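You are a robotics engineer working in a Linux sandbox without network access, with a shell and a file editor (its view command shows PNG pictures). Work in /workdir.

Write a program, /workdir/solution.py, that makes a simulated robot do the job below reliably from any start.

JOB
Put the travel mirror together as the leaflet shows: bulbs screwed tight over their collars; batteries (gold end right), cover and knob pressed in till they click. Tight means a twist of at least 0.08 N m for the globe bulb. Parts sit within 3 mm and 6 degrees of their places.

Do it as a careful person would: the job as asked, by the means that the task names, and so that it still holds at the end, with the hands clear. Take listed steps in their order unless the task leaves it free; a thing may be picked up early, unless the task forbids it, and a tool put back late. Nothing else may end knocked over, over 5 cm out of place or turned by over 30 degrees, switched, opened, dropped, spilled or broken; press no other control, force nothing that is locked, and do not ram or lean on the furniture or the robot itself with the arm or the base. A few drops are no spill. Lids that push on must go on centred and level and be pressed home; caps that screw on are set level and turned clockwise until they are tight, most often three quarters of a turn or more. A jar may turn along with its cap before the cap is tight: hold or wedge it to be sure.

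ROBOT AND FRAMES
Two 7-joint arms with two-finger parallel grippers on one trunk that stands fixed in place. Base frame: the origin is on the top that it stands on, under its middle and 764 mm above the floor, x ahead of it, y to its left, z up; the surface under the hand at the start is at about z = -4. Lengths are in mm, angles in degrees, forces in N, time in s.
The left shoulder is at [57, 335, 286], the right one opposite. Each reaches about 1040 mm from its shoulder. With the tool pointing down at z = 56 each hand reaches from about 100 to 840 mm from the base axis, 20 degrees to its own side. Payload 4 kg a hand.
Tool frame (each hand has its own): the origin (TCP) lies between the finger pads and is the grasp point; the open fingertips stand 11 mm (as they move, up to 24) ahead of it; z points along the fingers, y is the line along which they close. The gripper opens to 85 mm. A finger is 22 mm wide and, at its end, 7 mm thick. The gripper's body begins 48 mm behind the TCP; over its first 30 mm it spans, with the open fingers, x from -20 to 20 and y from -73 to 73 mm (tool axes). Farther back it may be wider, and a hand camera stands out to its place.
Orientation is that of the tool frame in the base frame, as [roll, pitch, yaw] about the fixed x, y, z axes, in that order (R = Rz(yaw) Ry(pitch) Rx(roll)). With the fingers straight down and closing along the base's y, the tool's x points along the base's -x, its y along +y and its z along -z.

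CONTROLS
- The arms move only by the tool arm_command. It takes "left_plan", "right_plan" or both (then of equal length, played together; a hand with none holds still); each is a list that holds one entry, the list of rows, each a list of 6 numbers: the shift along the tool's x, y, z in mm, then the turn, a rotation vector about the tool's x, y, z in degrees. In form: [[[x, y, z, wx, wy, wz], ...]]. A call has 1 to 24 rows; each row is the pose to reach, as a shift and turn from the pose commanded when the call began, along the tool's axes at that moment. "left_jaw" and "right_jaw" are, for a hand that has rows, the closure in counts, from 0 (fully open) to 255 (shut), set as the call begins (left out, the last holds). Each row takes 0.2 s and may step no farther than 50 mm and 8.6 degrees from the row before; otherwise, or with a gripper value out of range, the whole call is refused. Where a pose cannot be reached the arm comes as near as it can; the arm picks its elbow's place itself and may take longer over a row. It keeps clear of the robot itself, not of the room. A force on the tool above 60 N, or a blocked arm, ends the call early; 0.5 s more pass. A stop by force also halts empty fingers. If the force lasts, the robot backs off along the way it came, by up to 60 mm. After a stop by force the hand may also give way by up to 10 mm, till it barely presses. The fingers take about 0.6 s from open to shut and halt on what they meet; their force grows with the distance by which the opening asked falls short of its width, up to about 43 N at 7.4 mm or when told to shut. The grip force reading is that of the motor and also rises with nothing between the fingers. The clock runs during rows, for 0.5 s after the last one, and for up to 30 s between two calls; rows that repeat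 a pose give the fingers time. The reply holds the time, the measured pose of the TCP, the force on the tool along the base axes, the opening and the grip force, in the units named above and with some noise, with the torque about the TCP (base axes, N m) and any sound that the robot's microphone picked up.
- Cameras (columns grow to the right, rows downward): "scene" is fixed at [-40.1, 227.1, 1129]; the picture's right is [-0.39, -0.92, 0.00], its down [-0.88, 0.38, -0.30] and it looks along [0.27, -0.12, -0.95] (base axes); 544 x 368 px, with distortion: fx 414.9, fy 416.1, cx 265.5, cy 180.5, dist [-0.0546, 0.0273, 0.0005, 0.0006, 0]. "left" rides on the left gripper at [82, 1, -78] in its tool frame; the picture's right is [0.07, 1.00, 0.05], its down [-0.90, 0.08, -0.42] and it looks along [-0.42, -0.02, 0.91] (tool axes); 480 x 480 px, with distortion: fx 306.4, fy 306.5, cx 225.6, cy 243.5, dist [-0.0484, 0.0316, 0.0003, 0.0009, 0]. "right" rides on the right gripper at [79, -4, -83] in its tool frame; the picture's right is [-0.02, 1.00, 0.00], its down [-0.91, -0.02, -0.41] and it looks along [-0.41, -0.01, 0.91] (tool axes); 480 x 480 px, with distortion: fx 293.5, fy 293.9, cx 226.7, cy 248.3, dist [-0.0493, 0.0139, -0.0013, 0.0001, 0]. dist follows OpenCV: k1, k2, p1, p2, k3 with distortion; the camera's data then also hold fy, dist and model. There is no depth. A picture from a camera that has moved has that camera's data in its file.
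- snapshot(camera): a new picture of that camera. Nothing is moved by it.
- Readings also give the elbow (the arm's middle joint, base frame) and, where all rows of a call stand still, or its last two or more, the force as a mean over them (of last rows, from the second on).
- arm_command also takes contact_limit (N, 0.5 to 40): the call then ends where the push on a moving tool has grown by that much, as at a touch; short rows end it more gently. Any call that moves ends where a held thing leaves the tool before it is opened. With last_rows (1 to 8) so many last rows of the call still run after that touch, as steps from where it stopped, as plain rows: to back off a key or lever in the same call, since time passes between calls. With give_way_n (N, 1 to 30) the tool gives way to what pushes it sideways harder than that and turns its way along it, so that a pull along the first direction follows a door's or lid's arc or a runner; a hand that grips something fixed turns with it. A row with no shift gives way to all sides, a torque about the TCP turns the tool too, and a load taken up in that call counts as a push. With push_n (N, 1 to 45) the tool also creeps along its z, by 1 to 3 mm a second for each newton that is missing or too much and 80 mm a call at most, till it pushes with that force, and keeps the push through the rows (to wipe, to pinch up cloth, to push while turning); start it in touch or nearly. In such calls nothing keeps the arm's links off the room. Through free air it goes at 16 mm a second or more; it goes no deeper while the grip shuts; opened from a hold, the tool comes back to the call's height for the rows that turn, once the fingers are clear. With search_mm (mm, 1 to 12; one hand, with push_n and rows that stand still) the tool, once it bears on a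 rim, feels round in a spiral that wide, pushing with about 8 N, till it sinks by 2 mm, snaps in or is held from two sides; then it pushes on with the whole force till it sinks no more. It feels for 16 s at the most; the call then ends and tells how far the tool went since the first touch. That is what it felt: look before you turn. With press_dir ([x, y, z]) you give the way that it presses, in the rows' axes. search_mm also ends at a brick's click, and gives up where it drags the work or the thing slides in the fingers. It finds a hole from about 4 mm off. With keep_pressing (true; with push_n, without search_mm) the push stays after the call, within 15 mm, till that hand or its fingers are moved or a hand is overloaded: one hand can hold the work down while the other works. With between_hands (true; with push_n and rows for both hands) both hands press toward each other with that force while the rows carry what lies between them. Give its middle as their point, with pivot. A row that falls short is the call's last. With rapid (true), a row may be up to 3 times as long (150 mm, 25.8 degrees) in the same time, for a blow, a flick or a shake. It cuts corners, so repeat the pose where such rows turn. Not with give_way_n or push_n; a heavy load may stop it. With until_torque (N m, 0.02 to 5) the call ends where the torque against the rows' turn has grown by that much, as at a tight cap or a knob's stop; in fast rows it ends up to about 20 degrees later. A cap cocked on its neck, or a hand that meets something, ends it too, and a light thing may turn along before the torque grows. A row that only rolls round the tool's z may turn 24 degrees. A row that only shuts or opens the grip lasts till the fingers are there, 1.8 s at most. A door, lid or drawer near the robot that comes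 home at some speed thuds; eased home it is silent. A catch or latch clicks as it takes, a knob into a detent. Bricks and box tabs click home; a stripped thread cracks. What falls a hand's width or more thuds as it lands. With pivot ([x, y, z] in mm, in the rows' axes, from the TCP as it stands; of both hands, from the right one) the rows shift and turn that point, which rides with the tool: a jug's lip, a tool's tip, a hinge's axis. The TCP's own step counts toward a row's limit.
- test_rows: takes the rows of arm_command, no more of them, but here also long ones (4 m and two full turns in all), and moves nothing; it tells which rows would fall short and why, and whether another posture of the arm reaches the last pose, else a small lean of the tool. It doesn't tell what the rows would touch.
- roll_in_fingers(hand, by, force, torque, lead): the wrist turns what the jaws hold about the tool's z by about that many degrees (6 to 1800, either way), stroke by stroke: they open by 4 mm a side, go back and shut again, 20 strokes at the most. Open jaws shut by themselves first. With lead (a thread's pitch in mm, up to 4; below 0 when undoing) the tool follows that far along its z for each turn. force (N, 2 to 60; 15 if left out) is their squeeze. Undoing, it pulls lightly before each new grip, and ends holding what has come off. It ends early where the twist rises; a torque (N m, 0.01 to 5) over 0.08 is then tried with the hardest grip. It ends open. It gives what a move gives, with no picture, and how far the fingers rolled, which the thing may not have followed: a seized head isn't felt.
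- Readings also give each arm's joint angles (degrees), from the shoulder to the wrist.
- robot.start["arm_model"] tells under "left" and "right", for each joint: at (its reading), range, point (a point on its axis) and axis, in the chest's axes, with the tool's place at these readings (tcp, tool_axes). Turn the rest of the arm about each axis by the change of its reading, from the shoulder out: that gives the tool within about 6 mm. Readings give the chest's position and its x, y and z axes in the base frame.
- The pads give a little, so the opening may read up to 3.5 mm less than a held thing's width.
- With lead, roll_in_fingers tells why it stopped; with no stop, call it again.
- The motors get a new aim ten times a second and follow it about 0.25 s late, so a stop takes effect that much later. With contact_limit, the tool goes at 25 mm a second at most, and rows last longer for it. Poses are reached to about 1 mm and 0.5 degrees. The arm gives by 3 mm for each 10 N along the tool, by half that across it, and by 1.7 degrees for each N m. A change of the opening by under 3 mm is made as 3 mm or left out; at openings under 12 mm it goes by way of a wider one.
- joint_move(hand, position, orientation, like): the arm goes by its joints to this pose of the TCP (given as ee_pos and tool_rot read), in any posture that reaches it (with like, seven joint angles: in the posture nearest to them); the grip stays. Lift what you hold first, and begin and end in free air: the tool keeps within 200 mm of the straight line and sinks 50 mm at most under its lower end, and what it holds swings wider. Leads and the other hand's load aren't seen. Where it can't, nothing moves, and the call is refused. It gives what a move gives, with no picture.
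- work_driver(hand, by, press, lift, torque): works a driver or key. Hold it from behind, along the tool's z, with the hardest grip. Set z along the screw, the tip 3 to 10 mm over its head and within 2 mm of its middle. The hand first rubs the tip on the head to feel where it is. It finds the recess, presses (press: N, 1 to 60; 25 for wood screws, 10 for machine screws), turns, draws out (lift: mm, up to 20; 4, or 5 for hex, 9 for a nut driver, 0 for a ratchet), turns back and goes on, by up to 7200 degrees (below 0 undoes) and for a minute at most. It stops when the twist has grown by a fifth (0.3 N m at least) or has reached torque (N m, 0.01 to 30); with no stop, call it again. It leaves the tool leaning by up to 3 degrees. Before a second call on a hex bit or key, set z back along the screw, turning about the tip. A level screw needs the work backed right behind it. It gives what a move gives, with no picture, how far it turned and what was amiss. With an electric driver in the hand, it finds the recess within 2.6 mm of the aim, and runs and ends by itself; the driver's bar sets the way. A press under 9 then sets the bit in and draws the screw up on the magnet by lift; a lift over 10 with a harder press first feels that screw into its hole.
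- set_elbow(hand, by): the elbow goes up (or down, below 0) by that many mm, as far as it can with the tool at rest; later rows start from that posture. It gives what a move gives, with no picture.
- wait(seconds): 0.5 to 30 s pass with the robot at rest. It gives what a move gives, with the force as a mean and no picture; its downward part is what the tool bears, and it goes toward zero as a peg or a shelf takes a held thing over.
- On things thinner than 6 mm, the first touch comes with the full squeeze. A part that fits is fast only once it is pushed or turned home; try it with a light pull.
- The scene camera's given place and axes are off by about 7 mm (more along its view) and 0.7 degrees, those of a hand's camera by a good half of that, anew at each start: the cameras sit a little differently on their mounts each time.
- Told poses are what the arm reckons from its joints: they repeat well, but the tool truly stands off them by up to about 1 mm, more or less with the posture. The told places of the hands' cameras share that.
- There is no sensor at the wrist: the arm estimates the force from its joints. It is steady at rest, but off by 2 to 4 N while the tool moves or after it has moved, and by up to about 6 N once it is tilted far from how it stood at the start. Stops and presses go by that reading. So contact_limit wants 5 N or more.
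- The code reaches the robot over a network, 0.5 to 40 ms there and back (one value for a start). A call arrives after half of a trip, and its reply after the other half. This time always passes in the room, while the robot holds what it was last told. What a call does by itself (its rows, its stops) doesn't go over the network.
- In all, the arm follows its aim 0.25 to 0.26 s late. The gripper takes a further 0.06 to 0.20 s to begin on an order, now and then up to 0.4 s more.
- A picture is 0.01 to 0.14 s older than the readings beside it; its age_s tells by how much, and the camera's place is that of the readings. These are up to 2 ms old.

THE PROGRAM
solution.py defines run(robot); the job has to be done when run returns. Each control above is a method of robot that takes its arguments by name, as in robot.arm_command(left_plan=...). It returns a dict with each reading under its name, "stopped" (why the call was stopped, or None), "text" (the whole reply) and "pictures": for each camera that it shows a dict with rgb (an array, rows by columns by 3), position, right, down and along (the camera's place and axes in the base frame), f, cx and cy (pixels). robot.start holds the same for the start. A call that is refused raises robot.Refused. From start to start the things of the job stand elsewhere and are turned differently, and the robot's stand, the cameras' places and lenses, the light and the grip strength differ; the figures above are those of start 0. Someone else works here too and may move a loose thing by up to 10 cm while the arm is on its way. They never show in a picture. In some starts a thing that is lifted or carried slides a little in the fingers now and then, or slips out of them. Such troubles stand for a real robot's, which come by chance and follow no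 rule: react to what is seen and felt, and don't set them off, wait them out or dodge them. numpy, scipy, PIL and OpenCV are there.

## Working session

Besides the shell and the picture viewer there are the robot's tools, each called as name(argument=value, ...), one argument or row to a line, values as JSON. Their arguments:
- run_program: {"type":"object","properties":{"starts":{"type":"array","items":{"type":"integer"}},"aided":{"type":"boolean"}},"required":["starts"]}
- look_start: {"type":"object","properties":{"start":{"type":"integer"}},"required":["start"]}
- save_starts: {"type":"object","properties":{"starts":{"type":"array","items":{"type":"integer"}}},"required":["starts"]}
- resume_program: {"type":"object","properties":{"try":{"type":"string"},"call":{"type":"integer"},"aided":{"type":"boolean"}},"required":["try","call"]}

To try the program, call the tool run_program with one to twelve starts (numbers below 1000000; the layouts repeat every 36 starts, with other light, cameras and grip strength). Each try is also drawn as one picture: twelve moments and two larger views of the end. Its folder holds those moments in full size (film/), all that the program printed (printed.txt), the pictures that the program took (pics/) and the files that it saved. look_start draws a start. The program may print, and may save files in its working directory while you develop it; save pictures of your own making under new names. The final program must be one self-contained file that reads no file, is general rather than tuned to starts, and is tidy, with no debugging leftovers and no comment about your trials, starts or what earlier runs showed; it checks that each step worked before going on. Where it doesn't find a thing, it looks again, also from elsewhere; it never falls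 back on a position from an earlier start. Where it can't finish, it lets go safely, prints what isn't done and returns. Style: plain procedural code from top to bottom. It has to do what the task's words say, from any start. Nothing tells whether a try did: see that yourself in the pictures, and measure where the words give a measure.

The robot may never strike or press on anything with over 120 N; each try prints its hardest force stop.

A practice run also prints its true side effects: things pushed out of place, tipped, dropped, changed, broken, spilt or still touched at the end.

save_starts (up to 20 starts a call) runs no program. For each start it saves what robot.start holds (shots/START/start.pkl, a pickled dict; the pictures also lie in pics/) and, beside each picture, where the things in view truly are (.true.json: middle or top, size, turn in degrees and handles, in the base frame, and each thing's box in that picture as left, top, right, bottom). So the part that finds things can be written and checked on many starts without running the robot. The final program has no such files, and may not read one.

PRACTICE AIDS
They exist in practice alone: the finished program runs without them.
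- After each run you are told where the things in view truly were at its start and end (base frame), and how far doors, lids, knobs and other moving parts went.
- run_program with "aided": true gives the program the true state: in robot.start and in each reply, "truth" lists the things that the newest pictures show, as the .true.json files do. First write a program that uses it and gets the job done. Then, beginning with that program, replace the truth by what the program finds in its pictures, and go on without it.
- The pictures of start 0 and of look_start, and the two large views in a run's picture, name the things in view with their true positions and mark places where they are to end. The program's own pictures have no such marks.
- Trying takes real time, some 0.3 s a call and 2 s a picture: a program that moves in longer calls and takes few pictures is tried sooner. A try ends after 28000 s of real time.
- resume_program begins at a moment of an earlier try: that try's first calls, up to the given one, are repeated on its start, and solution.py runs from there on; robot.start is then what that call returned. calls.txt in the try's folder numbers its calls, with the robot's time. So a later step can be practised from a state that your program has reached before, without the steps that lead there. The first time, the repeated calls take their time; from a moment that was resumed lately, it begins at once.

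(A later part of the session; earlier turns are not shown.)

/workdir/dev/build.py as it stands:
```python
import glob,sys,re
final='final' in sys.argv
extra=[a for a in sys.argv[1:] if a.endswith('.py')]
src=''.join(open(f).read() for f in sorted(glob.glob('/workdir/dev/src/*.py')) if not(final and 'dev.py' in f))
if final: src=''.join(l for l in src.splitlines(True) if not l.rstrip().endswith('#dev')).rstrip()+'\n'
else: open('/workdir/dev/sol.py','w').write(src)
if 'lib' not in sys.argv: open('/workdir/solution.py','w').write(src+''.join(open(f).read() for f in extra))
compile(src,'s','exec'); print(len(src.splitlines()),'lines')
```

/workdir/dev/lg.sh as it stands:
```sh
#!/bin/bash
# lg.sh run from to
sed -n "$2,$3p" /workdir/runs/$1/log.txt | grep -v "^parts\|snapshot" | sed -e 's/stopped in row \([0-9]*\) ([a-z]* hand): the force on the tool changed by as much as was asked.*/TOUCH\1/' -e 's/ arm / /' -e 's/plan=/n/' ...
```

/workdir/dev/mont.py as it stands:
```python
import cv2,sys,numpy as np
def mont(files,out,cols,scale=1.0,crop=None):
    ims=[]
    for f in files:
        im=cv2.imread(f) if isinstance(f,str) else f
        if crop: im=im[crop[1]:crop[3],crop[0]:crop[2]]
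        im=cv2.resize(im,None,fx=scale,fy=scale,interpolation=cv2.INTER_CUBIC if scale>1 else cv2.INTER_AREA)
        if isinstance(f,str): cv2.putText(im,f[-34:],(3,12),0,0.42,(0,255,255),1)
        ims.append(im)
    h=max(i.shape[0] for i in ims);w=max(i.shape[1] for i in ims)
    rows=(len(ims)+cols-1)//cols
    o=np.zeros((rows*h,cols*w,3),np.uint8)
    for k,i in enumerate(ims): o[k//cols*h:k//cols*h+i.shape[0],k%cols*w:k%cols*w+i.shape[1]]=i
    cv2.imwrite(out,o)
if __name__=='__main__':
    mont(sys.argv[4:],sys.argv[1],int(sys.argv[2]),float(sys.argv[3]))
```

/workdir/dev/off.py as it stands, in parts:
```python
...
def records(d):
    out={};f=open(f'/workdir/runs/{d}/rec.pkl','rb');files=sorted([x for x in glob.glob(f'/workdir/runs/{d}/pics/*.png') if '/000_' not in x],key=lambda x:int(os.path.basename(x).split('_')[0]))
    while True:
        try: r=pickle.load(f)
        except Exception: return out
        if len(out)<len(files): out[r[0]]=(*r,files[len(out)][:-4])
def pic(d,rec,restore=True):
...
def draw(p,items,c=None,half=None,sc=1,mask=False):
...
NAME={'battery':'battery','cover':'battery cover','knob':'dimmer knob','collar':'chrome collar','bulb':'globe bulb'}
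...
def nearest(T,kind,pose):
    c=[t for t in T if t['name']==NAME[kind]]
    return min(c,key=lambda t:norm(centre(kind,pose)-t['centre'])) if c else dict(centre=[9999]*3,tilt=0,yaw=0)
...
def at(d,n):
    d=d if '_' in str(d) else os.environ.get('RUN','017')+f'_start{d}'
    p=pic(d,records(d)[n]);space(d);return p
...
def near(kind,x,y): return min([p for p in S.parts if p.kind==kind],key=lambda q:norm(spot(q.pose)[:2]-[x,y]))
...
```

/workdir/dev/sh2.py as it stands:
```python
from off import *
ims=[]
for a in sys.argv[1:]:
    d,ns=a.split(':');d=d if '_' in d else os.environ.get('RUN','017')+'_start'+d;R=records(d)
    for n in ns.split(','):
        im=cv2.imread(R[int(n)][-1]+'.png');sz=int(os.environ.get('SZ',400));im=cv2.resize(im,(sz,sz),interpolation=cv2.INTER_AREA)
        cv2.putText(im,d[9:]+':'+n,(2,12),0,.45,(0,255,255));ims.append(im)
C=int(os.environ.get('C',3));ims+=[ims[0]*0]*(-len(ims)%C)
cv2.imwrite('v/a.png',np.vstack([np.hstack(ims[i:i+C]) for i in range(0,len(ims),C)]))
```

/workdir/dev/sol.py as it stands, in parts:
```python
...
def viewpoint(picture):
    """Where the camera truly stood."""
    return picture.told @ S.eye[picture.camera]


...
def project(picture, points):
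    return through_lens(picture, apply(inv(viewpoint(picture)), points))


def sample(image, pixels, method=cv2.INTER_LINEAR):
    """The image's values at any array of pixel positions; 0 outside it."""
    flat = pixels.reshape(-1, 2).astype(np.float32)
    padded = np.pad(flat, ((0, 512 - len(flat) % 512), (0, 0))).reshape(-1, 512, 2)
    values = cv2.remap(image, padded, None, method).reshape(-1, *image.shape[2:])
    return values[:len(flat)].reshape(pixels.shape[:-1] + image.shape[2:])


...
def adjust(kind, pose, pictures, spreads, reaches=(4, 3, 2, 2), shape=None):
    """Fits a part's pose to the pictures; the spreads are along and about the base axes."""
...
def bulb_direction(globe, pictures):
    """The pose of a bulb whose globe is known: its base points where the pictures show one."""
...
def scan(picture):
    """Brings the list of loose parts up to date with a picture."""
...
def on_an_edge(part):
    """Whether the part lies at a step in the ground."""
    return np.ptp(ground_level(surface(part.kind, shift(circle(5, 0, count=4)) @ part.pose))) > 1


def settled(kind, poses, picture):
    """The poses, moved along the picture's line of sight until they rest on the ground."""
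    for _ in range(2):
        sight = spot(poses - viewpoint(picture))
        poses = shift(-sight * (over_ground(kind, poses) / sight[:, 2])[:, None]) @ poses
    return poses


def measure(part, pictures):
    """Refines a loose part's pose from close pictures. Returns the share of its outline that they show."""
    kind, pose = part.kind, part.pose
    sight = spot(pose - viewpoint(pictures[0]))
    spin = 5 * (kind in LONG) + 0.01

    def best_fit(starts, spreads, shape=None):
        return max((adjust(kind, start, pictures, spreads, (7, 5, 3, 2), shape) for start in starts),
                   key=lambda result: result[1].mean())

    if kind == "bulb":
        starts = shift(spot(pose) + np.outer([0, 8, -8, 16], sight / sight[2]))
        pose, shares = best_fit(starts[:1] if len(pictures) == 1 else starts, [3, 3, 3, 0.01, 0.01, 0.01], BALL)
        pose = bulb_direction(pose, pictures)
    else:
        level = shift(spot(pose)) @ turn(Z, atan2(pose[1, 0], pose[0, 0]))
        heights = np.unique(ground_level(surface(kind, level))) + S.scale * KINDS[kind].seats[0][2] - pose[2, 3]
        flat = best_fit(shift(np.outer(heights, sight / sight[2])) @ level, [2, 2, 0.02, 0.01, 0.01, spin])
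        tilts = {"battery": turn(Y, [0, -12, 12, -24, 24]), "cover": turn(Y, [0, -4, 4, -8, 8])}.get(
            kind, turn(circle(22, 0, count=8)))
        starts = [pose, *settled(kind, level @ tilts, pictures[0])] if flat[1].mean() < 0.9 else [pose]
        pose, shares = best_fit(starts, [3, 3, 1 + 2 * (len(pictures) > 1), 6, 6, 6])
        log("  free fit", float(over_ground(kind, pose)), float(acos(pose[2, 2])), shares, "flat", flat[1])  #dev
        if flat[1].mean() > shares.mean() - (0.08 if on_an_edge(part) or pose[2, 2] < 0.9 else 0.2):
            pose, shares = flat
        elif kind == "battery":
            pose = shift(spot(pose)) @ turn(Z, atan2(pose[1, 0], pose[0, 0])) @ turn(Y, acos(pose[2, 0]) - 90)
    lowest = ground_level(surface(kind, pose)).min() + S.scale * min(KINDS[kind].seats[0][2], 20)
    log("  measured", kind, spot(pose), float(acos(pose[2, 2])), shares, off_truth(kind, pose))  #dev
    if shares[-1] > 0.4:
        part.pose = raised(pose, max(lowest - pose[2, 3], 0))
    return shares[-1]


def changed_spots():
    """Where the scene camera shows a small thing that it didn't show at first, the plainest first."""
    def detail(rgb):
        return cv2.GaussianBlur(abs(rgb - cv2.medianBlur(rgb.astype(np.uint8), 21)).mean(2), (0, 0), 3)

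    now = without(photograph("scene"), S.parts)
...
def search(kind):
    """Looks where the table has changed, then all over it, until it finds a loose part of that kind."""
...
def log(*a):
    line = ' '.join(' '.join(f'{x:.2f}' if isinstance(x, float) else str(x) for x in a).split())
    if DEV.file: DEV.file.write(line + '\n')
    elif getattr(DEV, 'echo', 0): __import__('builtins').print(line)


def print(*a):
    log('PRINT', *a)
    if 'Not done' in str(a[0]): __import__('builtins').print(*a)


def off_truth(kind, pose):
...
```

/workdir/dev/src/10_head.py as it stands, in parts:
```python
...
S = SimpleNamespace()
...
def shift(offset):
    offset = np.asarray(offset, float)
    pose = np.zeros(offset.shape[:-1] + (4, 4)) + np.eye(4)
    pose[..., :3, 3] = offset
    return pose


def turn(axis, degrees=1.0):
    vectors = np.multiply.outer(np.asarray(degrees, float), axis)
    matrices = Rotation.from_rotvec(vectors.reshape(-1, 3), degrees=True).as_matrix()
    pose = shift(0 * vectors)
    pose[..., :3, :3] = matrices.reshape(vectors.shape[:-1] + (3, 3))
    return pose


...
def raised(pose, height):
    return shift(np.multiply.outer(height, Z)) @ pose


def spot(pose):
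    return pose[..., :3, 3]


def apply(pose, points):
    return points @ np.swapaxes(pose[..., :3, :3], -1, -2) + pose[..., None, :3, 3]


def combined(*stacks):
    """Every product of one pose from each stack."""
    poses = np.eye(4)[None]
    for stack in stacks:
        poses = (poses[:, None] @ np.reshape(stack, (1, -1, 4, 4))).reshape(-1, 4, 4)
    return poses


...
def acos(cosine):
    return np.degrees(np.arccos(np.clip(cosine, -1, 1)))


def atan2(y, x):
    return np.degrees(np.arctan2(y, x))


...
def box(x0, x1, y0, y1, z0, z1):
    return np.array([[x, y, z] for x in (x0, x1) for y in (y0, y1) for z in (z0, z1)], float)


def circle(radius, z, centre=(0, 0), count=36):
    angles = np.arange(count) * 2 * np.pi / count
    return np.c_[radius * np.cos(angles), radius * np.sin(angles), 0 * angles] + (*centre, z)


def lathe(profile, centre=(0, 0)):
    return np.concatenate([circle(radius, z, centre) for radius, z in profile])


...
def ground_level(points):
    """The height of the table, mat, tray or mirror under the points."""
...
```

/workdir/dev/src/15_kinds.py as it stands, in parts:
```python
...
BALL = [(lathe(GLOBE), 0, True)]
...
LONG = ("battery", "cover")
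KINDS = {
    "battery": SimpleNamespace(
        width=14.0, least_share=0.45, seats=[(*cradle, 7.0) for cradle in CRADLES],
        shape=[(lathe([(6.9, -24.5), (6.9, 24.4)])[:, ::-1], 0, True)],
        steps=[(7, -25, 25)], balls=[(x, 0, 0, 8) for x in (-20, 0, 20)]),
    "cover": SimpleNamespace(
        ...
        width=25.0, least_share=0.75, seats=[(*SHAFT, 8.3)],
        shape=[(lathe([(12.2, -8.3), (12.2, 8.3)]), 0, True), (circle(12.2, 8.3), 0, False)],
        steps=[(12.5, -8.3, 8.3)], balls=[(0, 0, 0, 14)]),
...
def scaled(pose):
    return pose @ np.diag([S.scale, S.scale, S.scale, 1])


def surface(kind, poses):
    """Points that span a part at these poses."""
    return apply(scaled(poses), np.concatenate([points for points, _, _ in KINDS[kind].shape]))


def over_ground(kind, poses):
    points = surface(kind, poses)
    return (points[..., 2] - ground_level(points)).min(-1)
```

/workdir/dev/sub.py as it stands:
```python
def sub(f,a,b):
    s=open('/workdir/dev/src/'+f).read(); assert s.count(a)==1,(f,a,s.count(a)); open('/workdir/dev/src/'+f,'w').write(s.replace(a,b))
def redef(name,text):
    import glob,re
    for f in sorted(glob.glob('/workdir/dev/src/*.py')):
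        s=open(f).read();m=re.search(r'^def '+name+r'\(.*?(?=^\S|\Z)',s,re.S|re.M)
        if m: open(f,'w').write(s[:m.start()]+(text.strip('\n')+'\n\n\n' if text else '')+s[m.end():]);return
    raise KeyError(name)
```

```bash
cd /workdir; dev/lg.sh 021_start19 123 160 170 | grep -v "n24"; echo; dev/lg.sh 021_start19 257 322 150 | grep -v "^#.*n24\|^#.*n1 p"
```

```text
===== battery [ 340.25 -215.05 6.26] -> [ -56.9 -106. 7. ]
#121 t224 l n3,jaw=0 p [331.0, -125.8, 168.3] F [-1 0 1] Tz 0.07 op 85.1/0 j [ 30 32 -33 102 10 32 62]
free fit -1.33 15.20 [0.88] flat [0.53]
measured battery [ 340.59 -214.36 11.1 ] 15.19 [0.88] TRUE err [0.6 0.6 4.1] tilt 8
plan battery seat left cost 9.97 lean 15.19 w 13.20 [234.2 156.78 27.45]
#124 t228 l n13,jaw=149 p [345.3, -215.9, 75.9] F [ 0 -1 -1] Tz 0.01 op 35.6/0 j [ 44 68 -42 46 25 83 119]
last look [ 0.04 -0.54 -0. ] 2.52 [0.68 0.92] TRUE err [0.6 0.1 4.1] tilt 8
#126 t231 l n2,cont=9,jaw=185 p [345.5, -216.5, 31.3] F [-3 0 -1] Tz -0.01 op 23.8/0 j [ 43 71 -40 49 26 77 117]
#127 t232 l n2,jaw=255 p [345.5, -216.5, 31.1] F [-3 0 0] Tz 0.02 op 13.2/39 j [ 43 71 -40 49 26 77 117]
#128 t233 l n1,cont=12 p [345.4, -216.3, 51.7] F [-2 0 -3] Tz -0.12 op 13.2/38 j [ 43 69 -41 48 25 79 116]
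#130 t237 l n16 p [232.6, 155.5, 104.2] F [-1 0 -2] Tz -0.09 op 13.2/38 j [ 28 16 -20 138 11 28 39]
#131 t238 l n1 p [234.8, 156.4, 102.8] F [-2 0 -1] Tz -0.09 op 13.2/38 j [ 28 16 -20 138 11 28 39]
in hand [-0.38 -0. 20.61] moved [0.24 0.14 3.08] [ -0. -10.44 0. ] 0.95 27
follow [ 0.04 -0.08 0.28 -0.03 0.22] [0.9]
follow [-0.05 -0. 0.1 0. 0.21] [0.98]
#133 t241 l n3 p [235.2, 160.4, 77.5] F [-2 0 0] Tz -0.04 op 13.2/39 j [-18 41 -73 145 71 33 -16]
#134 t243 l n1,cont=9 p [236.6, 160.3, 69.1] F [-2 1 0] Tz 0.18 op 13.2/39 j [-19 57 -86 145 78 52 -28] left hand out of reach, approached as far as the arm can: row 1 (r
over place [ 1.81 -0.51 17.92]
#135 t255 l n2,push=9,sear=4,pres=[-0.2, -0.0, 1.0] p [237.6, 159.0, 61.3] F [-3 3 0] Tz 0.01 op 13.2/39 j [-18 58 -84 145 80 52 -28] left hand out of reach, approached a
#136 t256 l n1 p [237.6, 159.0, 61.2] F [-2 1 -2] Tz 0.06 op 13.2/39 j [-18 61 -86 145 80 55 -29]
over place [ 2.65 -1.75 10.01]
PRINT Trouble: the battery does not go into its seat
#137 t258 l n1,cont=8 p [236.7, 159.7, 85.9] F [-1 1 -3] Tz -0.04 op 13.2/39 j [-21 58 -91 143 72 56 -24]
#139 t260 l n10 p [280.0, -96.5, 86.5] F [-2 1 -2] Tz 0.04 op 13.2/39 j [ 16 65 -80 104 70 65 -15]
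#140 t261 l n1 p [280.4, -96.7, 85.0] F [-1 1 0] Tz 0.11 op 13.2/39 j [ 16 66 -80 104 70 65 -15]
#141 t264 set l by=156.8 p [280.3, -96.6, 85.0] F [-3 0 -1] Tz -0.02 op 13.2/39 j [ 40 38 -26 105 16 33 29]
in hand [-0.14 0.14 23.7 ] moved [-0.19 -0.1 0.21] [0. 0.35 0. ] 1.10 1
#143 t265 l n3 p [280.0, -96.8, 56.0] F [-3 3 1] Tz 0.15 op 13.2/39 j [ 42 41 -24 106 17 29 28]
#144 t266 l n1,cont=7 p [280.7, -97.0, 31.0] F [-4 5 6] Tz 0.15 op 13.2/39 j [ 43 44 -22 107 18 25 27]
over place [0.49 0.14 0.7 ]
#145 t268 l n2,jaw=188 p [280.6, -96.9, 30.9] F [-4 2 0] Tz 0.16 op 22.1/0 j [ 43 44 -22 107 18 25 27]
#146 t269 l n3 p [280.7, -97.4, 78.8] F [-2 2 -1] Tz 0.08 op 22.1/0 j [ 40 39 -26 105 16 32 28]

===== battery [562.86 625.53 -2.26] -> [-114.7 -106. 7. ]
#212 t355 l n10,jaw=0 p [536.7, 598.9, 125.0] F [-2 0 0] Tz -0.18 op 85.1/0 j [-17 31 20 112 -52 16 -70]
free fit -1.23 28.48 [0.62] flat [0.55]
measured battery [561.81 627.26 -1.98] 0.00 [0.55] TRUE err [327.8 471.3 -30. ] tilt 80
plan battery seat left cost 15.75 lean 12.00 w 13.20 [240.18 210.76 27.47]
#216 t360 l n8,jaw=149 p [556.3, 627.9, 64.9] F [-1 2 1] Tz -0.08 op 35.6/0 j [ -15 49 35 89 -47 49 -104]
last look [ 0.04 0.15 -0. ] 0.15 [0.55 0.51] TRUE err [327.8 471.4 -30. ] tilt 80
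#218 t362 l n2,cont=9,jaw=185 p [557.0, 629.1, 24.9] F [-4 0 9] Tz 0.02 op 24.1/0 j [ -17 52 32 90 -50 44 -101]
#219 t363 l n2,jaw=255 p [559.2, 628.6, 26.5] F [-2 2 7] Tz -0.05 op 0.7/39 j [ -17 52 32 90 -50 45 -101]
PRINT Trouble: the fingers did not close on the battery's sides
#220 t365 l n2,jaw=226 p [559.4, 628.3, 26.9] F [-3 1 2] Tz -0.10 op 9.6/0 j [ -17 52 32 90 -50 45 -101]
#221 t366 l n3 p [557.3, 627.5, 70.3] F [ 0 2 -1] Tz -0.12 op 9.9/0 j [ -15 48 35 88 -47 50 -105]
===== battery [274.27 -99.26 4.45] -> [-114.7 -106. 7. ]
#224 t375 l n10,jaw=0 p [239.9, -47.4, 122.3] F [ 0 3 -1] Tz 0.01 op 84.8/0 j [ 43 24 -22 121 9 23 -6]
#228 t380 l n15,jaw=0 p [278.1, -76.6, 140.7] F [-1 1 0] Tz 0.00 op 84.8/0 j [ 37 28 -14 112 -30 34 -53]
free fit 0.14 14.85 [0.89 0.33] flat [0.78 0.19]
measured battery [274.1 -99.87 6.7 ] 0.00 [0.78 0.19] TRUE err [-3.9 1.1 -0.3] tilt 24
#231 t382 l n6,jaw=0 p [322.3, -32.7, 231.0] F [-2 0 1] Tz 0.13 op 84.8/0 j [ 30 19 -10 104 -26 53 -53]
PRINT Trouble: the battery is not where it was seen
===== battery [561.85 627.41 -1.98] -> [-114.7 -106. 7. ]
#234 t388 l n22,jaw=0 p [539.4, 598.5, 121.7] F [0 3 0] Tz -0.25 op 84.8/0 j [-16 32 21 112 -52 17 -71]
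#238 t393 l n16,jaw=0 p [533.5, 523.4, 149.3] F [ 0 3 -1] Tz -0.18 op 84.8/0 j [ 20 34 41 109 3 26 -44]
free fit -1.38 32.57 [0.61 0.61] flat [0.61 0.55]
measured battery [559.66 627.44 -1.98] 0.00 [0.61 0.55] TRUE err [325.7 471.4 -30. ] tilt 80
plan battery spot left cost 24.99 lean 12.00 w 46.68 [ 405.13 -256.52 6.6 ]
#242 t403 l n5,jaw=49 p [559.2, 627.4, 63.0] F [-1 1 -1] Tz -0.05 op 68.6/0 j [-24 47 2 84 13 44 113]
last look [ 0.02 -0.62 -0. ] 0.27 [0.29 0.55 0.47] TRUE err [325.7 470.8 -30. ] tilt 80
#244 t405 l n2,cont=9,jaw=85 p [560.1, 626.7, 21.9] F [-2 0 6] Tz -0.04 op 57.1/1 j [-24 51 2 84 13 40 111]
#245 t407 l n2,jaw=255 p [557.6, 628.9, 26.4] F [-8 0 13] Tz -0.17 op 0.0/31 j [-24 51 2 84 13 40 111]
PRINT Trouble: the fingers did not close on the battery's sides
#246 t410 l n2,jaw=228 p [557.6, 628.5, 26.9] F [-3 0 0] Tz -0.14 op 9.9/0 j [-24 51 2 85 14 40 112]
#247 t411 l n3 p [559.0, 626.2, 67.2] F [ 0 1 -3] Tz -0.16 op 9.9/0 j [-24 47 1 83 13 45 112]
===== battery [274.34 -99.79 8.35] -> [-114.7 -106. 7. ]
#250 t419 l n7 p [136.6, 761.4, 333.7] F [-2 3 -2] Tz -0.03 op 9.9/0 j [-52 20 40 81 -13 84 13]
#251 t420 l n2 p [136.1, 763.4, 345.4] F [-1 2 -2] Tz -0.08 op 9.9/0 j [-53 20 40 79 -13 86 13]
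#254 t427 r n4,jaw=0 p [316.2, -149.4, 127.5] F [-1 -1 2] Tz -0.13 op 85.1/0 j [ 34 31 23 112 -29 66 58]
#258 t432 r n13,jaw=0 p [275.3, -123.0, 141.4] F [ 1 -1 -2] Tz 0.05 op 85.1/0 j [ 64 11 15 132 7 32 61]
free fit -5.77 5.82 [0.79 0.54] flat [0.94 0.93]
measured battery [ 278.31 -100.48 6.7 ] 0.00 [0.94 0.93] TRUE err [ 0.3 0.5 -0.3] tilt 24
plan battery seat right cost 6.28 lean 0.00 w 13.20 [240.18 210.76 27.47]
#261 t435 r n9,jaw=149 p [278.5, -100.6, 72.4] F [1 0 0] Tz 0.03 op 35.3/0 j [ 58 26 15 129 -15 27 48]
```

```bash
cd /workdir; export OMP_NUM_THREADS=1; RUN=021 C=3 SZ=400 python3 dev/sh2.py 19:122,213,225,229,232,132;  dev/lg.sh 021_start19 93 122 150 | grep -v "^#.*n1 p"
```

```text
===== battery [ 309.61 -384.42 -1.78] -> [ -56.9 -106. 7. ]
#93 t163 l n24 p [135.7, 762.7, 345.3] F [2 1 0] Tz 0.03 op 85.1/0 j [-53 20 40 80 -13 86 12]
#96 t170 r n24,jaw=0 p [305.0, -327.3, 296.8] F [-1 -1 0] Tz 0.16 op 85.1/0 j [ 61 4 23 118 30 82 39]
#97 t172 r n5,jaw=0 p [304.7, -327.6, 122.3] F [ 0 -1 -2] Tz 0.04 op 85.1/0 j [ 61 28 28 134 29 44 28]
free fit -4.02 5.52 [0.86] flat [0.7]
measured battery [ 309.72 -380.73 -1.98] 0.00 [0.7] TRUE err [0.7 3.3 0. ] tilt 99
plan battery spot left cost 57.53 lean 20.00 w 13.20 [ 433.27 -259.47 6.6 ]
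#100 t180 r n24 p [208.2, -716.0, 340.0] F [1 0 0] Tz 0.02 op 85.1/0 j [-18 23 70 86 -17 84 31]
#101 t182 r n5 p [136.1, -763.8, 345.4] F [ 0 -1 1] Tz 0.05 op 85.1/0 j [-37 28 72 80 -26 90 26]
#103 t189 l n24,jaw=149 p [547.2, 381.1, 219.1] F [-2 1 0] Tz -0.20 op 35.6/0 j [-3 23 -6 96 16 53 79]
#104 t195 l n24,jaw=149 p [302.8, -376.9, 220.0] F [-1 1 -1] Tz -0.08 op 35.6/0 j [ 71 61 -28 29 41 82 122]
#105 t197 l n5,jaw=149 p [302.1, -378.1, 66.8] F [-3 1 -1] Tz -0.17 op 35.6/0 j [ 69 67 -25 45 44 63 112]
last look [-0.33 -2.86 0. ] -0.40 [0.97] TRUE err [0.4 0.4 0. ] tilt 99
#108 t200 l n2,cont=9,jaw=185 p [301.7, -378.9, 19.8] F [-1 1 0] Tz -0.07 op 23.8/0 j [ 70 70 -24 46 45 59 111]
#109 t201 l n2,jaw=255 p [301.4, -379.2, 21.0] F [-1 1 0] Tz -0.11 op 13.2/39 j [ 70 70 -24 46 45 59 111]
#110 t203 l n1,cont=12 p [301.4, -379.0, 40.0] F [-1 2 -1] Tz -0.11 op 13.2/39 j [ 70 69 -24 45 44 61 112]
#112 t209 l n24 p [358.3, -221.5, 83.4] F [-2 1 -1] Tz 0.08 op 13.2/39 j [ 56 49 -2 76 -10 47 -20]
#113 t212 l n13 p [438.4, -251.4, 84.0] F [-3 2 -2] Tz 0.10 op 13.2/39 j [ 52 62 11 50 -32 68 -89]
in hand [-0.71 0. 24.71] moved [ 0.3 -0.03 0.06] [0. 1.37 0. ] 1.08 1
#115 t213 l n3 p [438.6, -251.6, 55.3] F [1 1 1] Tz 0.00 op 13.2/39 j [ 52 64 11 51 -32 66 -88]
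#116 t215 l n1,cont=7 p [438.5, -251.2, 29.6] F [-3 3 2] Tz 0.12 op 13.2/39 j [ 52 65 10 52 -33 63 -87]
over place [ 0.02 1.12 -0.14]
#117 t216 l n2,jaw=188 p [438.6, -251.3, 27.4] F [-3 1 -1] Tz 0.15 op 22.1/0 j [ 52 66 10 52 -33 63 -87]
#118 t217 l n3 p [438.3, -251.7, 77.4] F [-1 0 -2] Tz -0.07 op 22.1/0 j [ 52 62 11 50 -32 68 -89]Traceback (most recent call last):
  File "/workdir/dev/sh2.py", line 6, in <module>
    im=cv2.imread(R[int(n)][-1]+'.png');sz=int(os.environ.get('SZ',400));im=cv2.resize(im,(sz,sz),interpolation=cv2.INTER_AREA)
                  ~^^^^^^^^
KeyError: 213
```

View /workdir/v/a.png

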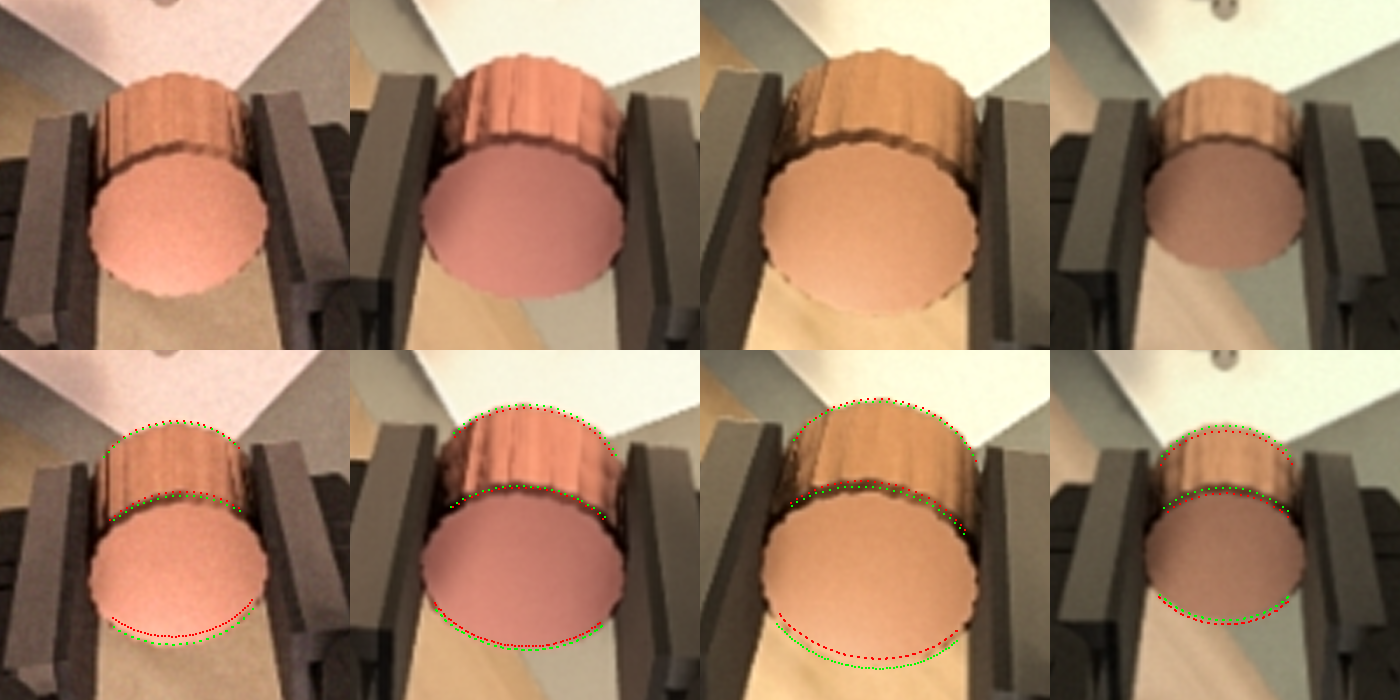

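```bash
cd /workdir; export OMP_NUM_THREADS=1; sed -i "s/        im=cv2.imread(R\[int(n)\]/        n=str(min(k for k in R if k>=int(n)));im=cv2.imread(R[int(n)]/" dev/sh2.py; RUN=021 C=4 SZ=400 python3 dev/sh2.py 19:98,122,132,213,225,229,232,106
```

```text
(no output)
```

View /workdir/v/a.png

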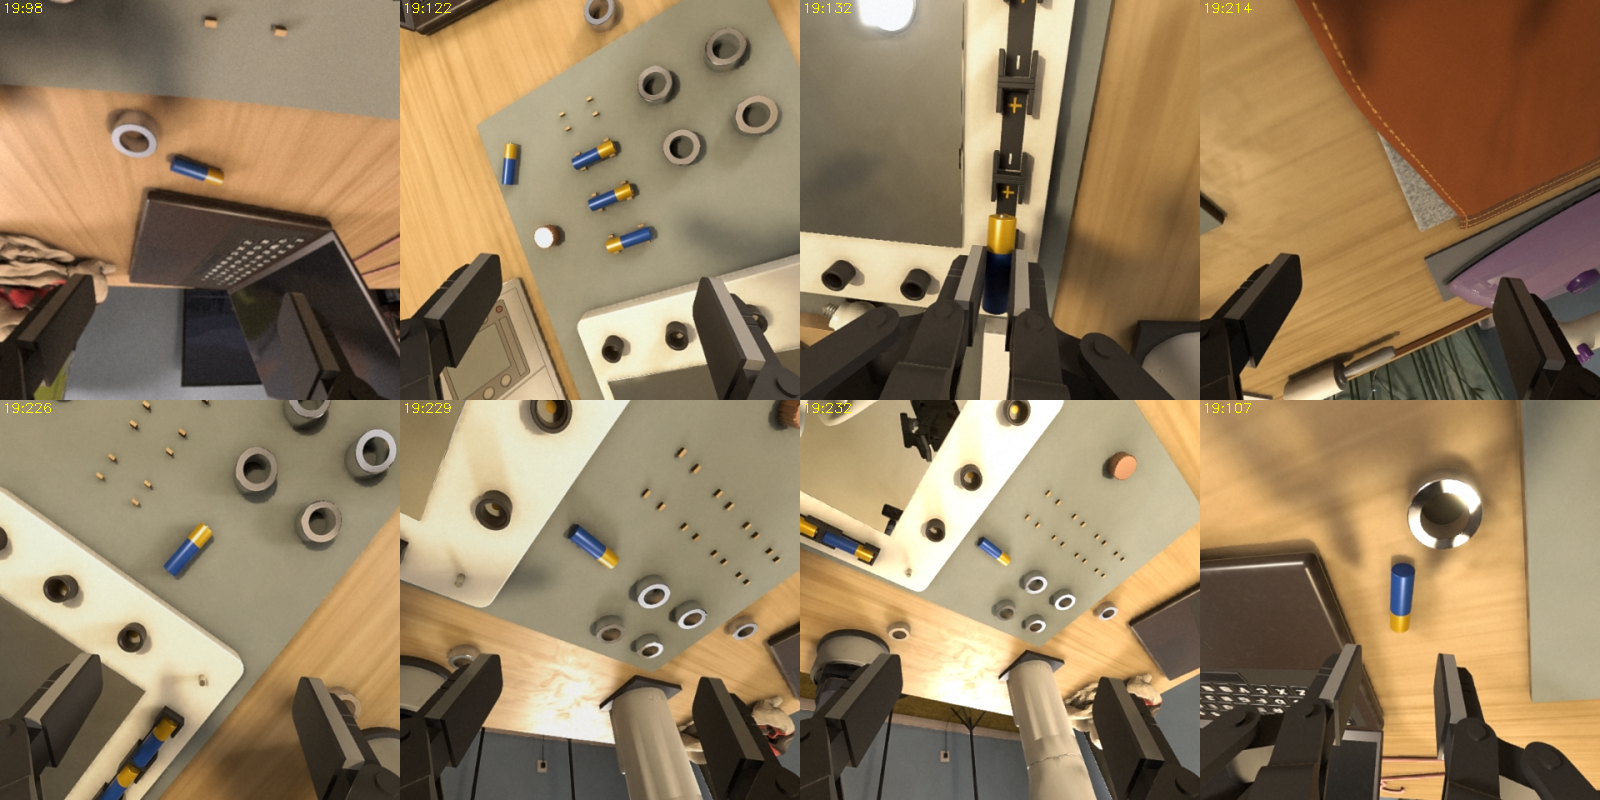

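```bash
cd /workdir; F='grep -v ^#.*n24\|^#.*n1.p'; dev/lg.sh 021_start12 159 178 170 | $F; dev/lg.sh 021_start12 211 222 150 | $F; dev/lg.sh 021_start13 93 106 170 | $F;  dev/lg.sh 021_start14 98 117 170 | $F; dev/lg.sh 021_start14 215 226 170 | $F
```

```text
===== battery [ 362.94 -328.28 0.03] -> [ 0.9 -106. 7. ]
#141 t217 r n18,jaw=0 p [350.8, -295.4, 125.3] F [0 1 1] Tz 0.02 op 85.0/0 j [ 50 16 28 136 26 29 21]
free fit 1.12 21.11 [0.89] flat [0.62]
measured battery [ 362.56 -321.91 8.34] 20.46 [0.89] TRUE err [ 6.6 -213.9 -0.7] tilt 9
plan battery seat left cost 23.80 lean 8.46 w 13.54 [203.02 103.13 30.47]
#146 t227 r n5 p [139.2, -762.7, 347.1] F [1 1 0] Tz -0.01 op 85.0/0 j [-37 27 69 80 -25 90 24]
#150 t240 l n23,jaw=148 p [363.7, -321.2, 74.0] F [2 1 1] Tz -0.11 op 35.7/0 j [ 74 75 39 20 -29 89 -85]
last look [-2.05 -1.53 0. ] 2.12 [0.39] TRUE err [ 4.5 -215.4 -0.7] tilt 9
#153 t243 l n2,cont=9,jaw=184 p [357.7, -325.0, 30.8] F [-1 0 0] Tz -0.10 op 24.1/0 j [ 75 78 39 21 -29 85 -88]
#154 t244 l n2,jaw=255 p [357.9, -325.5, 32.6] F [0 0 5] Tz -0.19 op 0.0/34 j [ 75 78 39 21 -29 85 -88]
PRINT Trouble: the fingers did not close on the battery's sides
#155 t245 l n2,jaw=228 p [357.5, -324.9, 31.5] F [ 0 -1 2] Tz -0.10 op 10.1/0 j [ 75 78 39 22 -29 85 -88]
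===== battery [ 360.52 -323.44 8.34] -> [ 58.7 -106. 7. ]
#179 t279 l n5 p [137.6, 762.9, 346.7] F [ 0 -2 3] Tz -0.06 op 23.1/0 j [-38 27 68 79 -24 90 24]
#186 t291 r n15,jaw=0 p [349.0, -311.2, 124.8] F [-1 1 2] Tz 0.09 op 85.0/0 j [ 60 25 68 133 -31 39 -86]
free fit -1.09 5.16 [0.74 0.97] flat [0.68 0.92]
measured battery [ 361.93 -324.6 -0.52] 0.00 [0.68 0.92] TRUE err [ 158.9 -427.6 -30.5] tilt 9
===== battery [ 394.71 -264.46 11.49] -> [ -56.9 -106. 7. ]
#95 t169 l n11,jaw=0 p [466.8, -213.7, 112.1] F [ 1 1 -1] Tz -0.21 op 85.3/0 j [ 34 77 -44 22 11 93 104]
free fit -1.35 3.20 [0.95] flat [0.97]
measured battery [ 395.15 -265.59 11.79] 0.00 [0.97] TRUE err [ 18.2 -88.6 -0.2] tilt 8
plan battery spot left cost 26.89 lean 12.00 w 47.88 [ 481.42 -203.39 11.69]
#99 t180 l n11,jaw=45 p [393.8, -256.6, 75.8] F [ 0 -1 -1] Tz -0.20 op 70.5/0 j [ 68 55 23 65 -31 54 -136]
last look [-0.01 1.26 -0. ] -3.90 [0.67 0.33] TRUE err [ 18.1 -87.3 -0.2] tilt 8
#101 t182 l n2,cont=9,jaw=81 p [394.4, -254.8, 31.2] F [0 0 1] Tz -0.11 op 58.5/0 j [ 67 59 20 66 -31 50 -130]
#102 t184 l n2,jaw=255 p [394.3, -254.8, 31.0] F [0 0 0] Tz -0.14 op 0.0/32 j [ 67 59 20 66 -31 50 -130]
PRINT Trouble: the fingers did not close on the battery's sides
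===== battery [ 395.45 -329.82 7.48] -> [-114.7 -106. 7. ]
free fit 0.15 22.88 [0.93] flat [0.67]
measured battery [ 403.25 -319.75 16.05] 21.71 [0.93] TRUE err [ 50.2 -72.8 9.1] tilt 8
plan battery seat left cost 12.68 lean 27.71 w 13.68 [229.58 190.06 29.16]
#104 t185 l n16,jaw=148 p [394.7, -315.0, 80.2] F [ 0 0 -1] Tz 0.04 op 36.0/0 j [ 60 58 -21 66 51 46 108]
last look [-0. -0.04 -0. ] 0.29 [0.95 0.08] TRUE err [ 50.2 -72.8 9. ] tilt 8
#109 t198 l n3 p [137.3, 763.3, 346.2] F [ 1 -1 -1] Tz -0.01 op 36.0/0 j [-57 19 33 79 -10 85 10]
#112 t204 r n23,jaw=0 p [404.9, -260.1, 200.1] F [0 2 2] Tz -0.07 op 85.3/0 j [ 80 40 91 115 -33 63 -64]
#113 t206 set r by=80.0 p [405.0, -260.0, 200.1] F [-1 0 -1] Tz 0.03 op 85.3/0 j [ 66 20 57 115 -6 53 -95]
PRINT Trouble: the battery is no longer where it was
===== battery [ 395.65 -329.9 7.31] -> [ 58.7 -106. 7. ]
#180 t293 r n16,jaw=0 p [421.9, -342.5, 143.6] F [0 2 0] Tz -0.11 op 85.3/0 j [ 9 26 5 108 8 56 111]
#184 t297 r n11,jaw=0 p [402.1, -277.1, 133.9] F [0 1 1] Tz 0.10 op 85.3/0 j [ 35 25 0 123 42 48 110]
free fit -1.91 1.24 [0.94 0.93] flat [0.88 0.93]
measured battery [ 394.98 -329.59 7.66] 0.00 [0.88 0.93] TRUE err [ 172. -406.6 -21.3] tilt 9
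plan battery seat right cost 12.10 lean 6.00 w 13.68 [219.6 21.03 29.33]
#187 t301 r n12,jaw=148 p [393.8, -327.5, 73.9] F [0 0 1] Tz 0.05 op 35.6/0 j [ 6 25 2 129 11 23 111]
```

```bash
cd /workdir; export OMP_NUM_THREADS=1; cat > dev/t57.py <<'E'
import glob,re,sys,numpy as np
for kind in ('battery','cover','knob','collar','bulb'):
    V=[]
    for f in sorted(sum([glob.glob(f'/workdir/runs/{r}*/log.txt') for r in sys.argv[1:]],[])):
        for blk in open(f).read().split('===== ')[1:]:
            if not blk.startswith(kind): continue
            m=re.search(r'last look \[.*?\] \S+ \[(.*?)\]',blk)
            if m: V.append((float(m.group(1).split()[-1]),'x' if 'did not close' in blk or 'met something' in blk else 'g' if 'no longer' in blk else ''))
    print(kind,len(V),' '.join(f'{a:.2f}{b}' for a,b in sorted(V)[:22]),[f'{a:.2f}{b}' for a,b in sorted(V)[22:] if b])
E
python3 dev/t57.py 017 018 019 02; sed -n 1,170p dev/src/40_vision.py | sed -n '9,36p;121,170p'
```

```text
battery 77 0.08g 0.33 0.33x 0.39x 0.47x 0.50 0.51x 0.52 0.54 0.58 0.66 0.80x 0.81 0.82 0.83 0.84 0.84 0.86 0.88 0.88 0.89 0.89 ['0.93x', '0.95x']
cover 17 0.07g 0.92 0.93 0.94 0.95 0.95 0.95 0.95 0.95 0.95 0.96 0.96 0.99 0.99 0.99 1.00 1.00 []
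knob 15 0.04g 0.54 0.60 0.62 0.65 0.67 0.70 0.71 0.72 0.72 0.72 0.73 0.74 0.74 0.75 []
collar 82 0.06g 0.41 0.60 0.67 0.69 0.70 0.71 0.71 0.72 0.74 0.74 0.75 0.76 0.77 0.77 0.77 0.77 0.78 0.78 0.79 0.79 0.79 []
bulb 161 0.62 0.68 0.69 0.70 0.70 0.71 0.73 0.73 0.78 0.79 0.79 0.79 0.79 0.79 0.80 0.80 0.80 0.80 0.80 0.80 0.81 0.81 []
def photograph(camera):
    shot = S.robot.snapshot(camera=camera)["pictures"][camera]
    picture = SimpleNamespace(
        camera=camera, told=camera_pose(shot), distortion=np.array(shot.get("dist", [0] * 5), float),
        focal=np.array([shot["f"], shot.get("fy", shot["f"])]), centre=np.array([shot["cx"], shot["cy"]]),
        rgb=cv2.GaussianBlur(np.asarray(shot["rgb"], np.float32), (0, 0), 0.7))
    across, down = (cv2.Sobel(picture.rgb, cv2.CV_32F, k, 1 - k, ksize=5, scale=1 / 128) for k in (1, 0))
    picture.grain = np.dstack([(across ** 2 - down ** 2).mean(2), (2 * across * down).mean(2)])
    picture.grain /= (across ** 2 + down ** 2).mean(2)[..., None] + 5  # the edges' doubled directions
    picture.clear = np.zeros(picture.rgb.shape[:2], np.uint8)
    picture.clear[5:-5, 5:-5] = 1
    if camera in HANDS:
        picture.tool = picture.told @ inv(S.mount[camera])
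        picture.opening = float(reading(camera, "opening"))
        for side in (-1, 1):
            finger = finger_points(picture.opening, side)
            root = box(-19, 19, side * 12, side * 72, -62, -55)
            knuckle = finger[-6:] * [1.7, 1, 1]
            hide(picture, apply(picture.tool, finger))
            hide(picture, apply(picture.tool, np.r_[knuckle, root]))
    else:
        for hand in HANDS:
            joints = [S.shoulder[hand], reading(hand, "elbow"), posture(hand, S.aim[hand]).wrist, spot(S.aim[hand])]
            for link in zip(joints, joints[1:]):
                hide(picture, np.concatenate([circle(85, 0) + joint for joint in link]))
    return picture


def nearest_edges(picture, pixels, normals, shades, reach):
    """Offset and strength of the best edge within reach along each normal."""
    offsets = np.arange(-reach - 1, reach + 1.01, 0.5)
    line = pixels[:, None] + offsets[:, None] * normals[:, None]
    beside = normals[:, None, ::-1] * [1, -1]
    profile = sum(sample(picture.rgb, line + side * beside, cv2.INTER_CUBIC) for side in (-1, 0, 1)) / 3
    change = profile[:, 2:] - profile[:, :-2]
    slope = np.where(shades[:, None] == 0, np.sqrt((change ** 2).mean(2)), -shades[:, None] * change.mean(2))
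    before, here, after, offsets = slope[:, :-2], slope[:, 1:-1], slope[:, 2:], offsets[2:-2]
    peaks = np.maximum(here, 0) * (here >= before) * (here >= after)
    best = np.arange(len(pixels)), np.argmax(peaks / (1 + 2 * (offsets / reach) ** 2), axis=1)
    curve = np.minimum(before - 2 * here + after, -1e-6)
    return offsets[best[1]] + np.clip((before - after) / curve, -1, 1)[best] / 4, peaks[best]


def fit(views, spreads, reaches):
    """Finds the parameters, starting from 0, that lay the shapes' outlines on the pictures' edges.

    A view is (picture, shape, placing), with placing a function of the parameters. Returns the
    parameters and, for each view, the share of the outline that lies on an edge.
    """
    spreads = np.r_[spreads, 0.3]  # the last parameter is the glare that widens light things
    values, shares = np.zeros(len(spreads)), np.zeros(len(views))
    for reach in reaches:
        misses, slopes, strengths, owners = [], [], [], []
        for k, (picture, shape, placing) in enumerate(views):
            points, normals, shades = outline(picture, shape, placing(values))
            if len(points) < 12:
                continue
            placings = np.array([placing(values + little) for little in np.diag(spreads * 1e-3)])
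            pixels = through_lens(picture, apply(placings, points))
            offsets, strength = nearest_edges(picture, pixels[-1], normals, shades, reach)
            misses.append(offsets - shades * values[-1])
            slopes.append(np.c_[dot(pixels[:-1] - pixels[-1], normals).T / 1e-3, shades * spreads[-1]])
            strengths.append(strength)
            owners.append(np.full(len(points), k))
        if not misses:
            return values, 0 * shares
        miss, slope, strength, owner = map(np.concatenate, (misses, slopes, strengths, owners))
        change = np.zeros(len(values))
        for width in np.geomspace(reach, reach / 6, 8):
            weight = np.clip(strength / 6 - 0.3, 0, 1) / (1 + ((miss - slope @ change) / width) ** 2)
            change = np.linalg.solve(slope.T @ (slope * weight[:, None]) + np.eye(len(values)),
                                     slope.T @ (weight * miss) - values / spreads)
        values = values + change * spreads
        on_edge = (abs(miss - slope @ change) < 0.9) & (strength > 2.5)
        shares = np.array([on_edge[owner == k].sum() / max((owner == k).sum(), 1) for k in range(len(views))])
    return values, shares
```

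```bash
cd /workdir/dev; export OMP_NUM_THREADS=1; python3 - <<'E'
from sub import *
sub('15_kinds.py','shape=[(lathe([(12.2, -8.3), (12.2, 8.3)]), 0, True), (circle(12.2, 8.3), 0, False)],','shape=[(lathe([(12.5, -8.3), (12.5, 8.6)]), 0, True), (circle(12.3, 8.6), 0, False)],')
redef('measure','''def measure(part, pictures):
    """Refines a loose part's pose from close pictures. Returns the share of its outline that they show.

    From a single picture, the part is taken to rest level on the ground.
    """
    kind, pose = part.kind, part.pose
    sight = spot(pose - viewpoint(pictures[0]))
    spin = 5 * (kind in LONG) + 0.01

    def best_fit(starts, spreads, shape=None):
        return max((adjust(kind, start, pictures, spreads, (7, 5, 3, 2), shape) for start in starts),
                   key=lambda result: result[1].mean())

    if kind == "bulb":
        starts = shift(spot(pose) + np.outer([0, 8, -8, 16], sight / sight[2]))
        pose, shares = best_fit(starts[:1] if len(pictures) == 1 else starts, [3, 3, 3, 0.01, 0.01, 0.01], BALL)
        pose = bulb_direction(pose, pictures)
    else:
        level = shift(spot(pose)) @ turn(Z, atan2(pose[1, 0], pose[0, 0]))
        heights = np.unique(ground_level(surface(kind, level))) + S.scale * KINDS[kind].seats[0][2] - pose[2, 3]
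        beside = shift(np.outer([0, -3.5, 3.5] if kind == "battery" else [0], Y))
        starts = combined(shift(np.outer(heights, sight / sight[2])) @ level, beside)
        pose, shares = best_fit(starts, [2, 2, 0.02, 0.01, 0.01, spin])
        if len(pictures) > 1:
            tilts = {"battery": turn(Y, [0, -12, 12, -24, 24]), "cover": turn(Y, [0, -4, 4, -8, 8])}.get(
                kind, turn(circle(22, 0, count=8)))
            starts = [part.pose, *settled(kind, level @ tilts, pictures[0])] if shares.mean() < 0.9 else [part.pose]
            free, free_shares = best_fit(starts, [3, 3, 3, 6, 6, 6])
            log("  free fit", float(over_ground(kind, free)), float(acos(free[2, 2])), free_shares, "flat", shares)  #dev
            if free_shares.mean() > shares.mean() + (0.08 if on_an_edge(part) or free[2, 2] < 0.9 else 0.2):
                pose, shares = free, free_shares
        if kind == "battery":
            pose = shift(spot(pose)) @ turn(Z, atan2(pose[1, 0], pose[0, 0])) @ turn(Y, acos(pose[2, 0]) - 90)
    lowest = ground_level(surface(kind, pose)).min() + S.scale * min(KINDS[kind].seats[0][2], 20)
    log("  measured", kind, spot(pose), float(acos(pose[2, 2])), shares, off_truth(kind, pose))  #dev
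    if shares[-1] > 0.4:
        part.pose = raised(pose, max(lowest - pose[2, 3], 0))
    return shares[-1]
''')
E
cd ..; python3 dev/build.py lib; cat > dev/t58.py <<'E'
from off import *
import re,time
sol.log=lambda *a:None
kind=sys.argv[1]
for f in sorted(sum([glob.glob(f'/workdir/runs/{r}*/log.txt') for r in sys.argv[2:]],[])):
    d=f.split('/')[-2];R=records(d);T=[t for r in R.values() for t in r[3] or [] if t['name']==NAME[kind]];out=[]
    for blk in open(f).read().split('===== ')[1:]:
        if not blk.startswith(kind): continue
        xy=[float(x) for x in re.search(r'\[(.*?)\]',blk).group(1).split()][:2]
        n=int(re.search(r'#(\d+)',blk).group(1));n=min(k for k in R if k>n)
        p=pic(d,R[n]);part=near(kind,*xy);scan(p)
        if not any(q is part for q in S.parts): out.append(f'{n}:gone');continue
        s0=part.share;s=measure(part,[p]);e=spot(part.pose)-nearest(T,kind,part.pose)['centre']
        col=''
        if kind=='battery':
            bl=np.log((p.rgb[...,2]+15)/(p.rgb[...,0]+15))
            col=' '.join('%.1f'%sample(bl,project(p,apply(scaled(part.pose),box(a,b,-3,3,1,2)))).mean() for a,b in((-21,3),(11,21)))
        out.append(f'{n}:{s0:.2f}>{s:.2f} e{norm(e[:2]):.1f} ({col})')
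    print(d,' '.join(out))
E
python3 dev/t58.py battery 021
```

```text
1972 lines
021_start11 97:0.91>0.88 e1.2 (0.9 -1.0) 122:0.94>0.72 e1.5 (0.6 -0.5) 139:0.95>0.93 e47.8 (0.8 -1.2) 164:0.88>0.90 e0.2 (0.8 -1.1) 187:0.81>0.85 e0.8 (0.8 -1.3)
021_start12 104:0.99>0.95 e0.7 (0.9 -1.2) 123:0.99>0.98 e0.2 (0.9 -1.3) 143:0.98>0.95 e124.5 (0.8 -1.2) 160:0.91>0.91 e1.4 (0.7 -1.1) 184:0.80>0.89 e120.6 (0.9 -1.3) 204:1.00>1.00 e55.0 (0.8 -1.1)
021_start13 96:0.95>0.97 e90.4 (0.7 -1.1) 111:0.94>0.87 e0.4 (0.7 -1.3) 130:0.92>0.92 e0.1 (0.7 -1.1) 149:0.90>0.87 e0.3 (0.5 -1.3) 175:0.99>0.99 e88.7 (0.7 -1.2)
021_start14 101:0.76>0.67 e91.7 (0.6 -0.9) 118:0.95>0.95 e1.1 (0.6 -1.4) 141:0.92>0.92 e0.7 (0.8 -1.1) 161:0.80>0.97 e0.4 (0.7 -1.4) 182:0.93>0.93 e96.7 (0.7 -1.2)
021_start15 100:0.95>0.97 e1.2 (0.8 -1.2) 123:0.98>0.99 e0.1 (0.9 -1.3) 142:0.93>0.94 e1.4 (0.9 -1.5) 162:0.60>0.99 e1.0 (0.7 -1.0)
021_start16 97:0.71>0.68 e0.9 (0.5 -0.7) 120:0.90>0.89 e60.1 (0.4 -1.2) 133:0.99>1.00 e0.9 (0.7 -1.2) 158:0.99>0.89 e0.5 (0.7 -1.0) 182:0.96>0.96 e82.8 (0.7 -1.2)
021_start17 104:0.93>0.85 e1.6 (0.9 -1.3) 129:0.98>1.00 e0.3 (0.8 -0.9) 156:0.95>0.83 e49.3 (0.9 -1.3) 181:0.92>0.91 e0.6 (0.6 -0.7) 200:0.92>0.94 e1.2 (0.9 -1.3)
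021_start19 98:0.77>0.70 e3.4 (0.4 -1.0) 122:0.93>0.79 e0.5 (0.7 -1.6) 150:0.96>0.94 e5.4 (0.5 -1.1) 174:0.95>0.99 e1.4 (0.8 -1.6) 193:0.96>0.83 e1.4 (0.7 -1.6) 214:0.53>0.55 e526.2 (-0.5 -0.9) 226:0.90>0.99 e0.4 (0.7 -1.0) 236:0.53>0.60 e525.2 (-0.4 -0.8) 256:0.98>0.96 e0.6 (0.6 -1.4)
021_start20 94:0.93>0.92 e1.3 (0.8 -1.3) 120:0.93>0.94 e0.7 (0.5 -0.7) 150:0.85>0.89 e0.7 (0.9 -1.3) 174:0.83>0.99 e0.5 (0.8 -1.6)
021_start42 93:0.95>0.93 e1.4 (0.6 -1.3) 118:0.99>0.88 e0.4 (0.6 -1.1) 142:0.99>0.99 e1.2 (0.6 -1.4) 172:0.99>0.99 e0.1 (0.7 -0.8) 185:gone 191:0.98>0.98 e0.6 (0.7 -1.0)
021_start61 99:0.90>0.95 e1.5 (0.8 -1.3) 123:1.00>1.00 e2.0 (0.8 -1.3) 151:0.85>0.93 e105.2 (0.7 -0.9) 165:0.61>0.96 e1.6 (0.8 -0.9) 190:0.85>0.90 e105.3 (0.7 -0.9) 217:0.74>0.67 e164.4 (0.5 -0.7)
021_start8 85:0.90>0.93 e0.8 (0.8 -1.0) 108:0.98>0.97 e0.2 (0.7 -1.0) 134:0.90>0.88 e47.1 (0.7 -1.2) 159:0.91>0.95 e1.4 (0.7 -1.2)
```

```bash
cd /workdir; export OMP_NUM_THREADS=1; cat > dev/t59.py <<'E'
from off import *
sol.log=lambda *a:None
ims=[]
for s,n,x,y in ((11,122,415,-277),(14,101,395,-329),(16,97,312,-317),(19,98,309,-384),(19,122,340,-215),(61,217,381,257)):
    p=at(f'021_start{s}',n);part=near('battery',x,y);scan(p);b=part.pose;measure(part,[p])
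    c=project(p,spot(b)[None])[0]
    ims.append(np.vstack([draw(p,[(KINDS['battery'].shape,b,(0,0,255))],c,44,3),draw(p,[(KINDS['battery'].shape,part.pose)],c,44,3)]))
cv2.imwrite('v/a.png',np.hstack(ims))
E
python3 dev/t59.py
```

```text
(no output)
```

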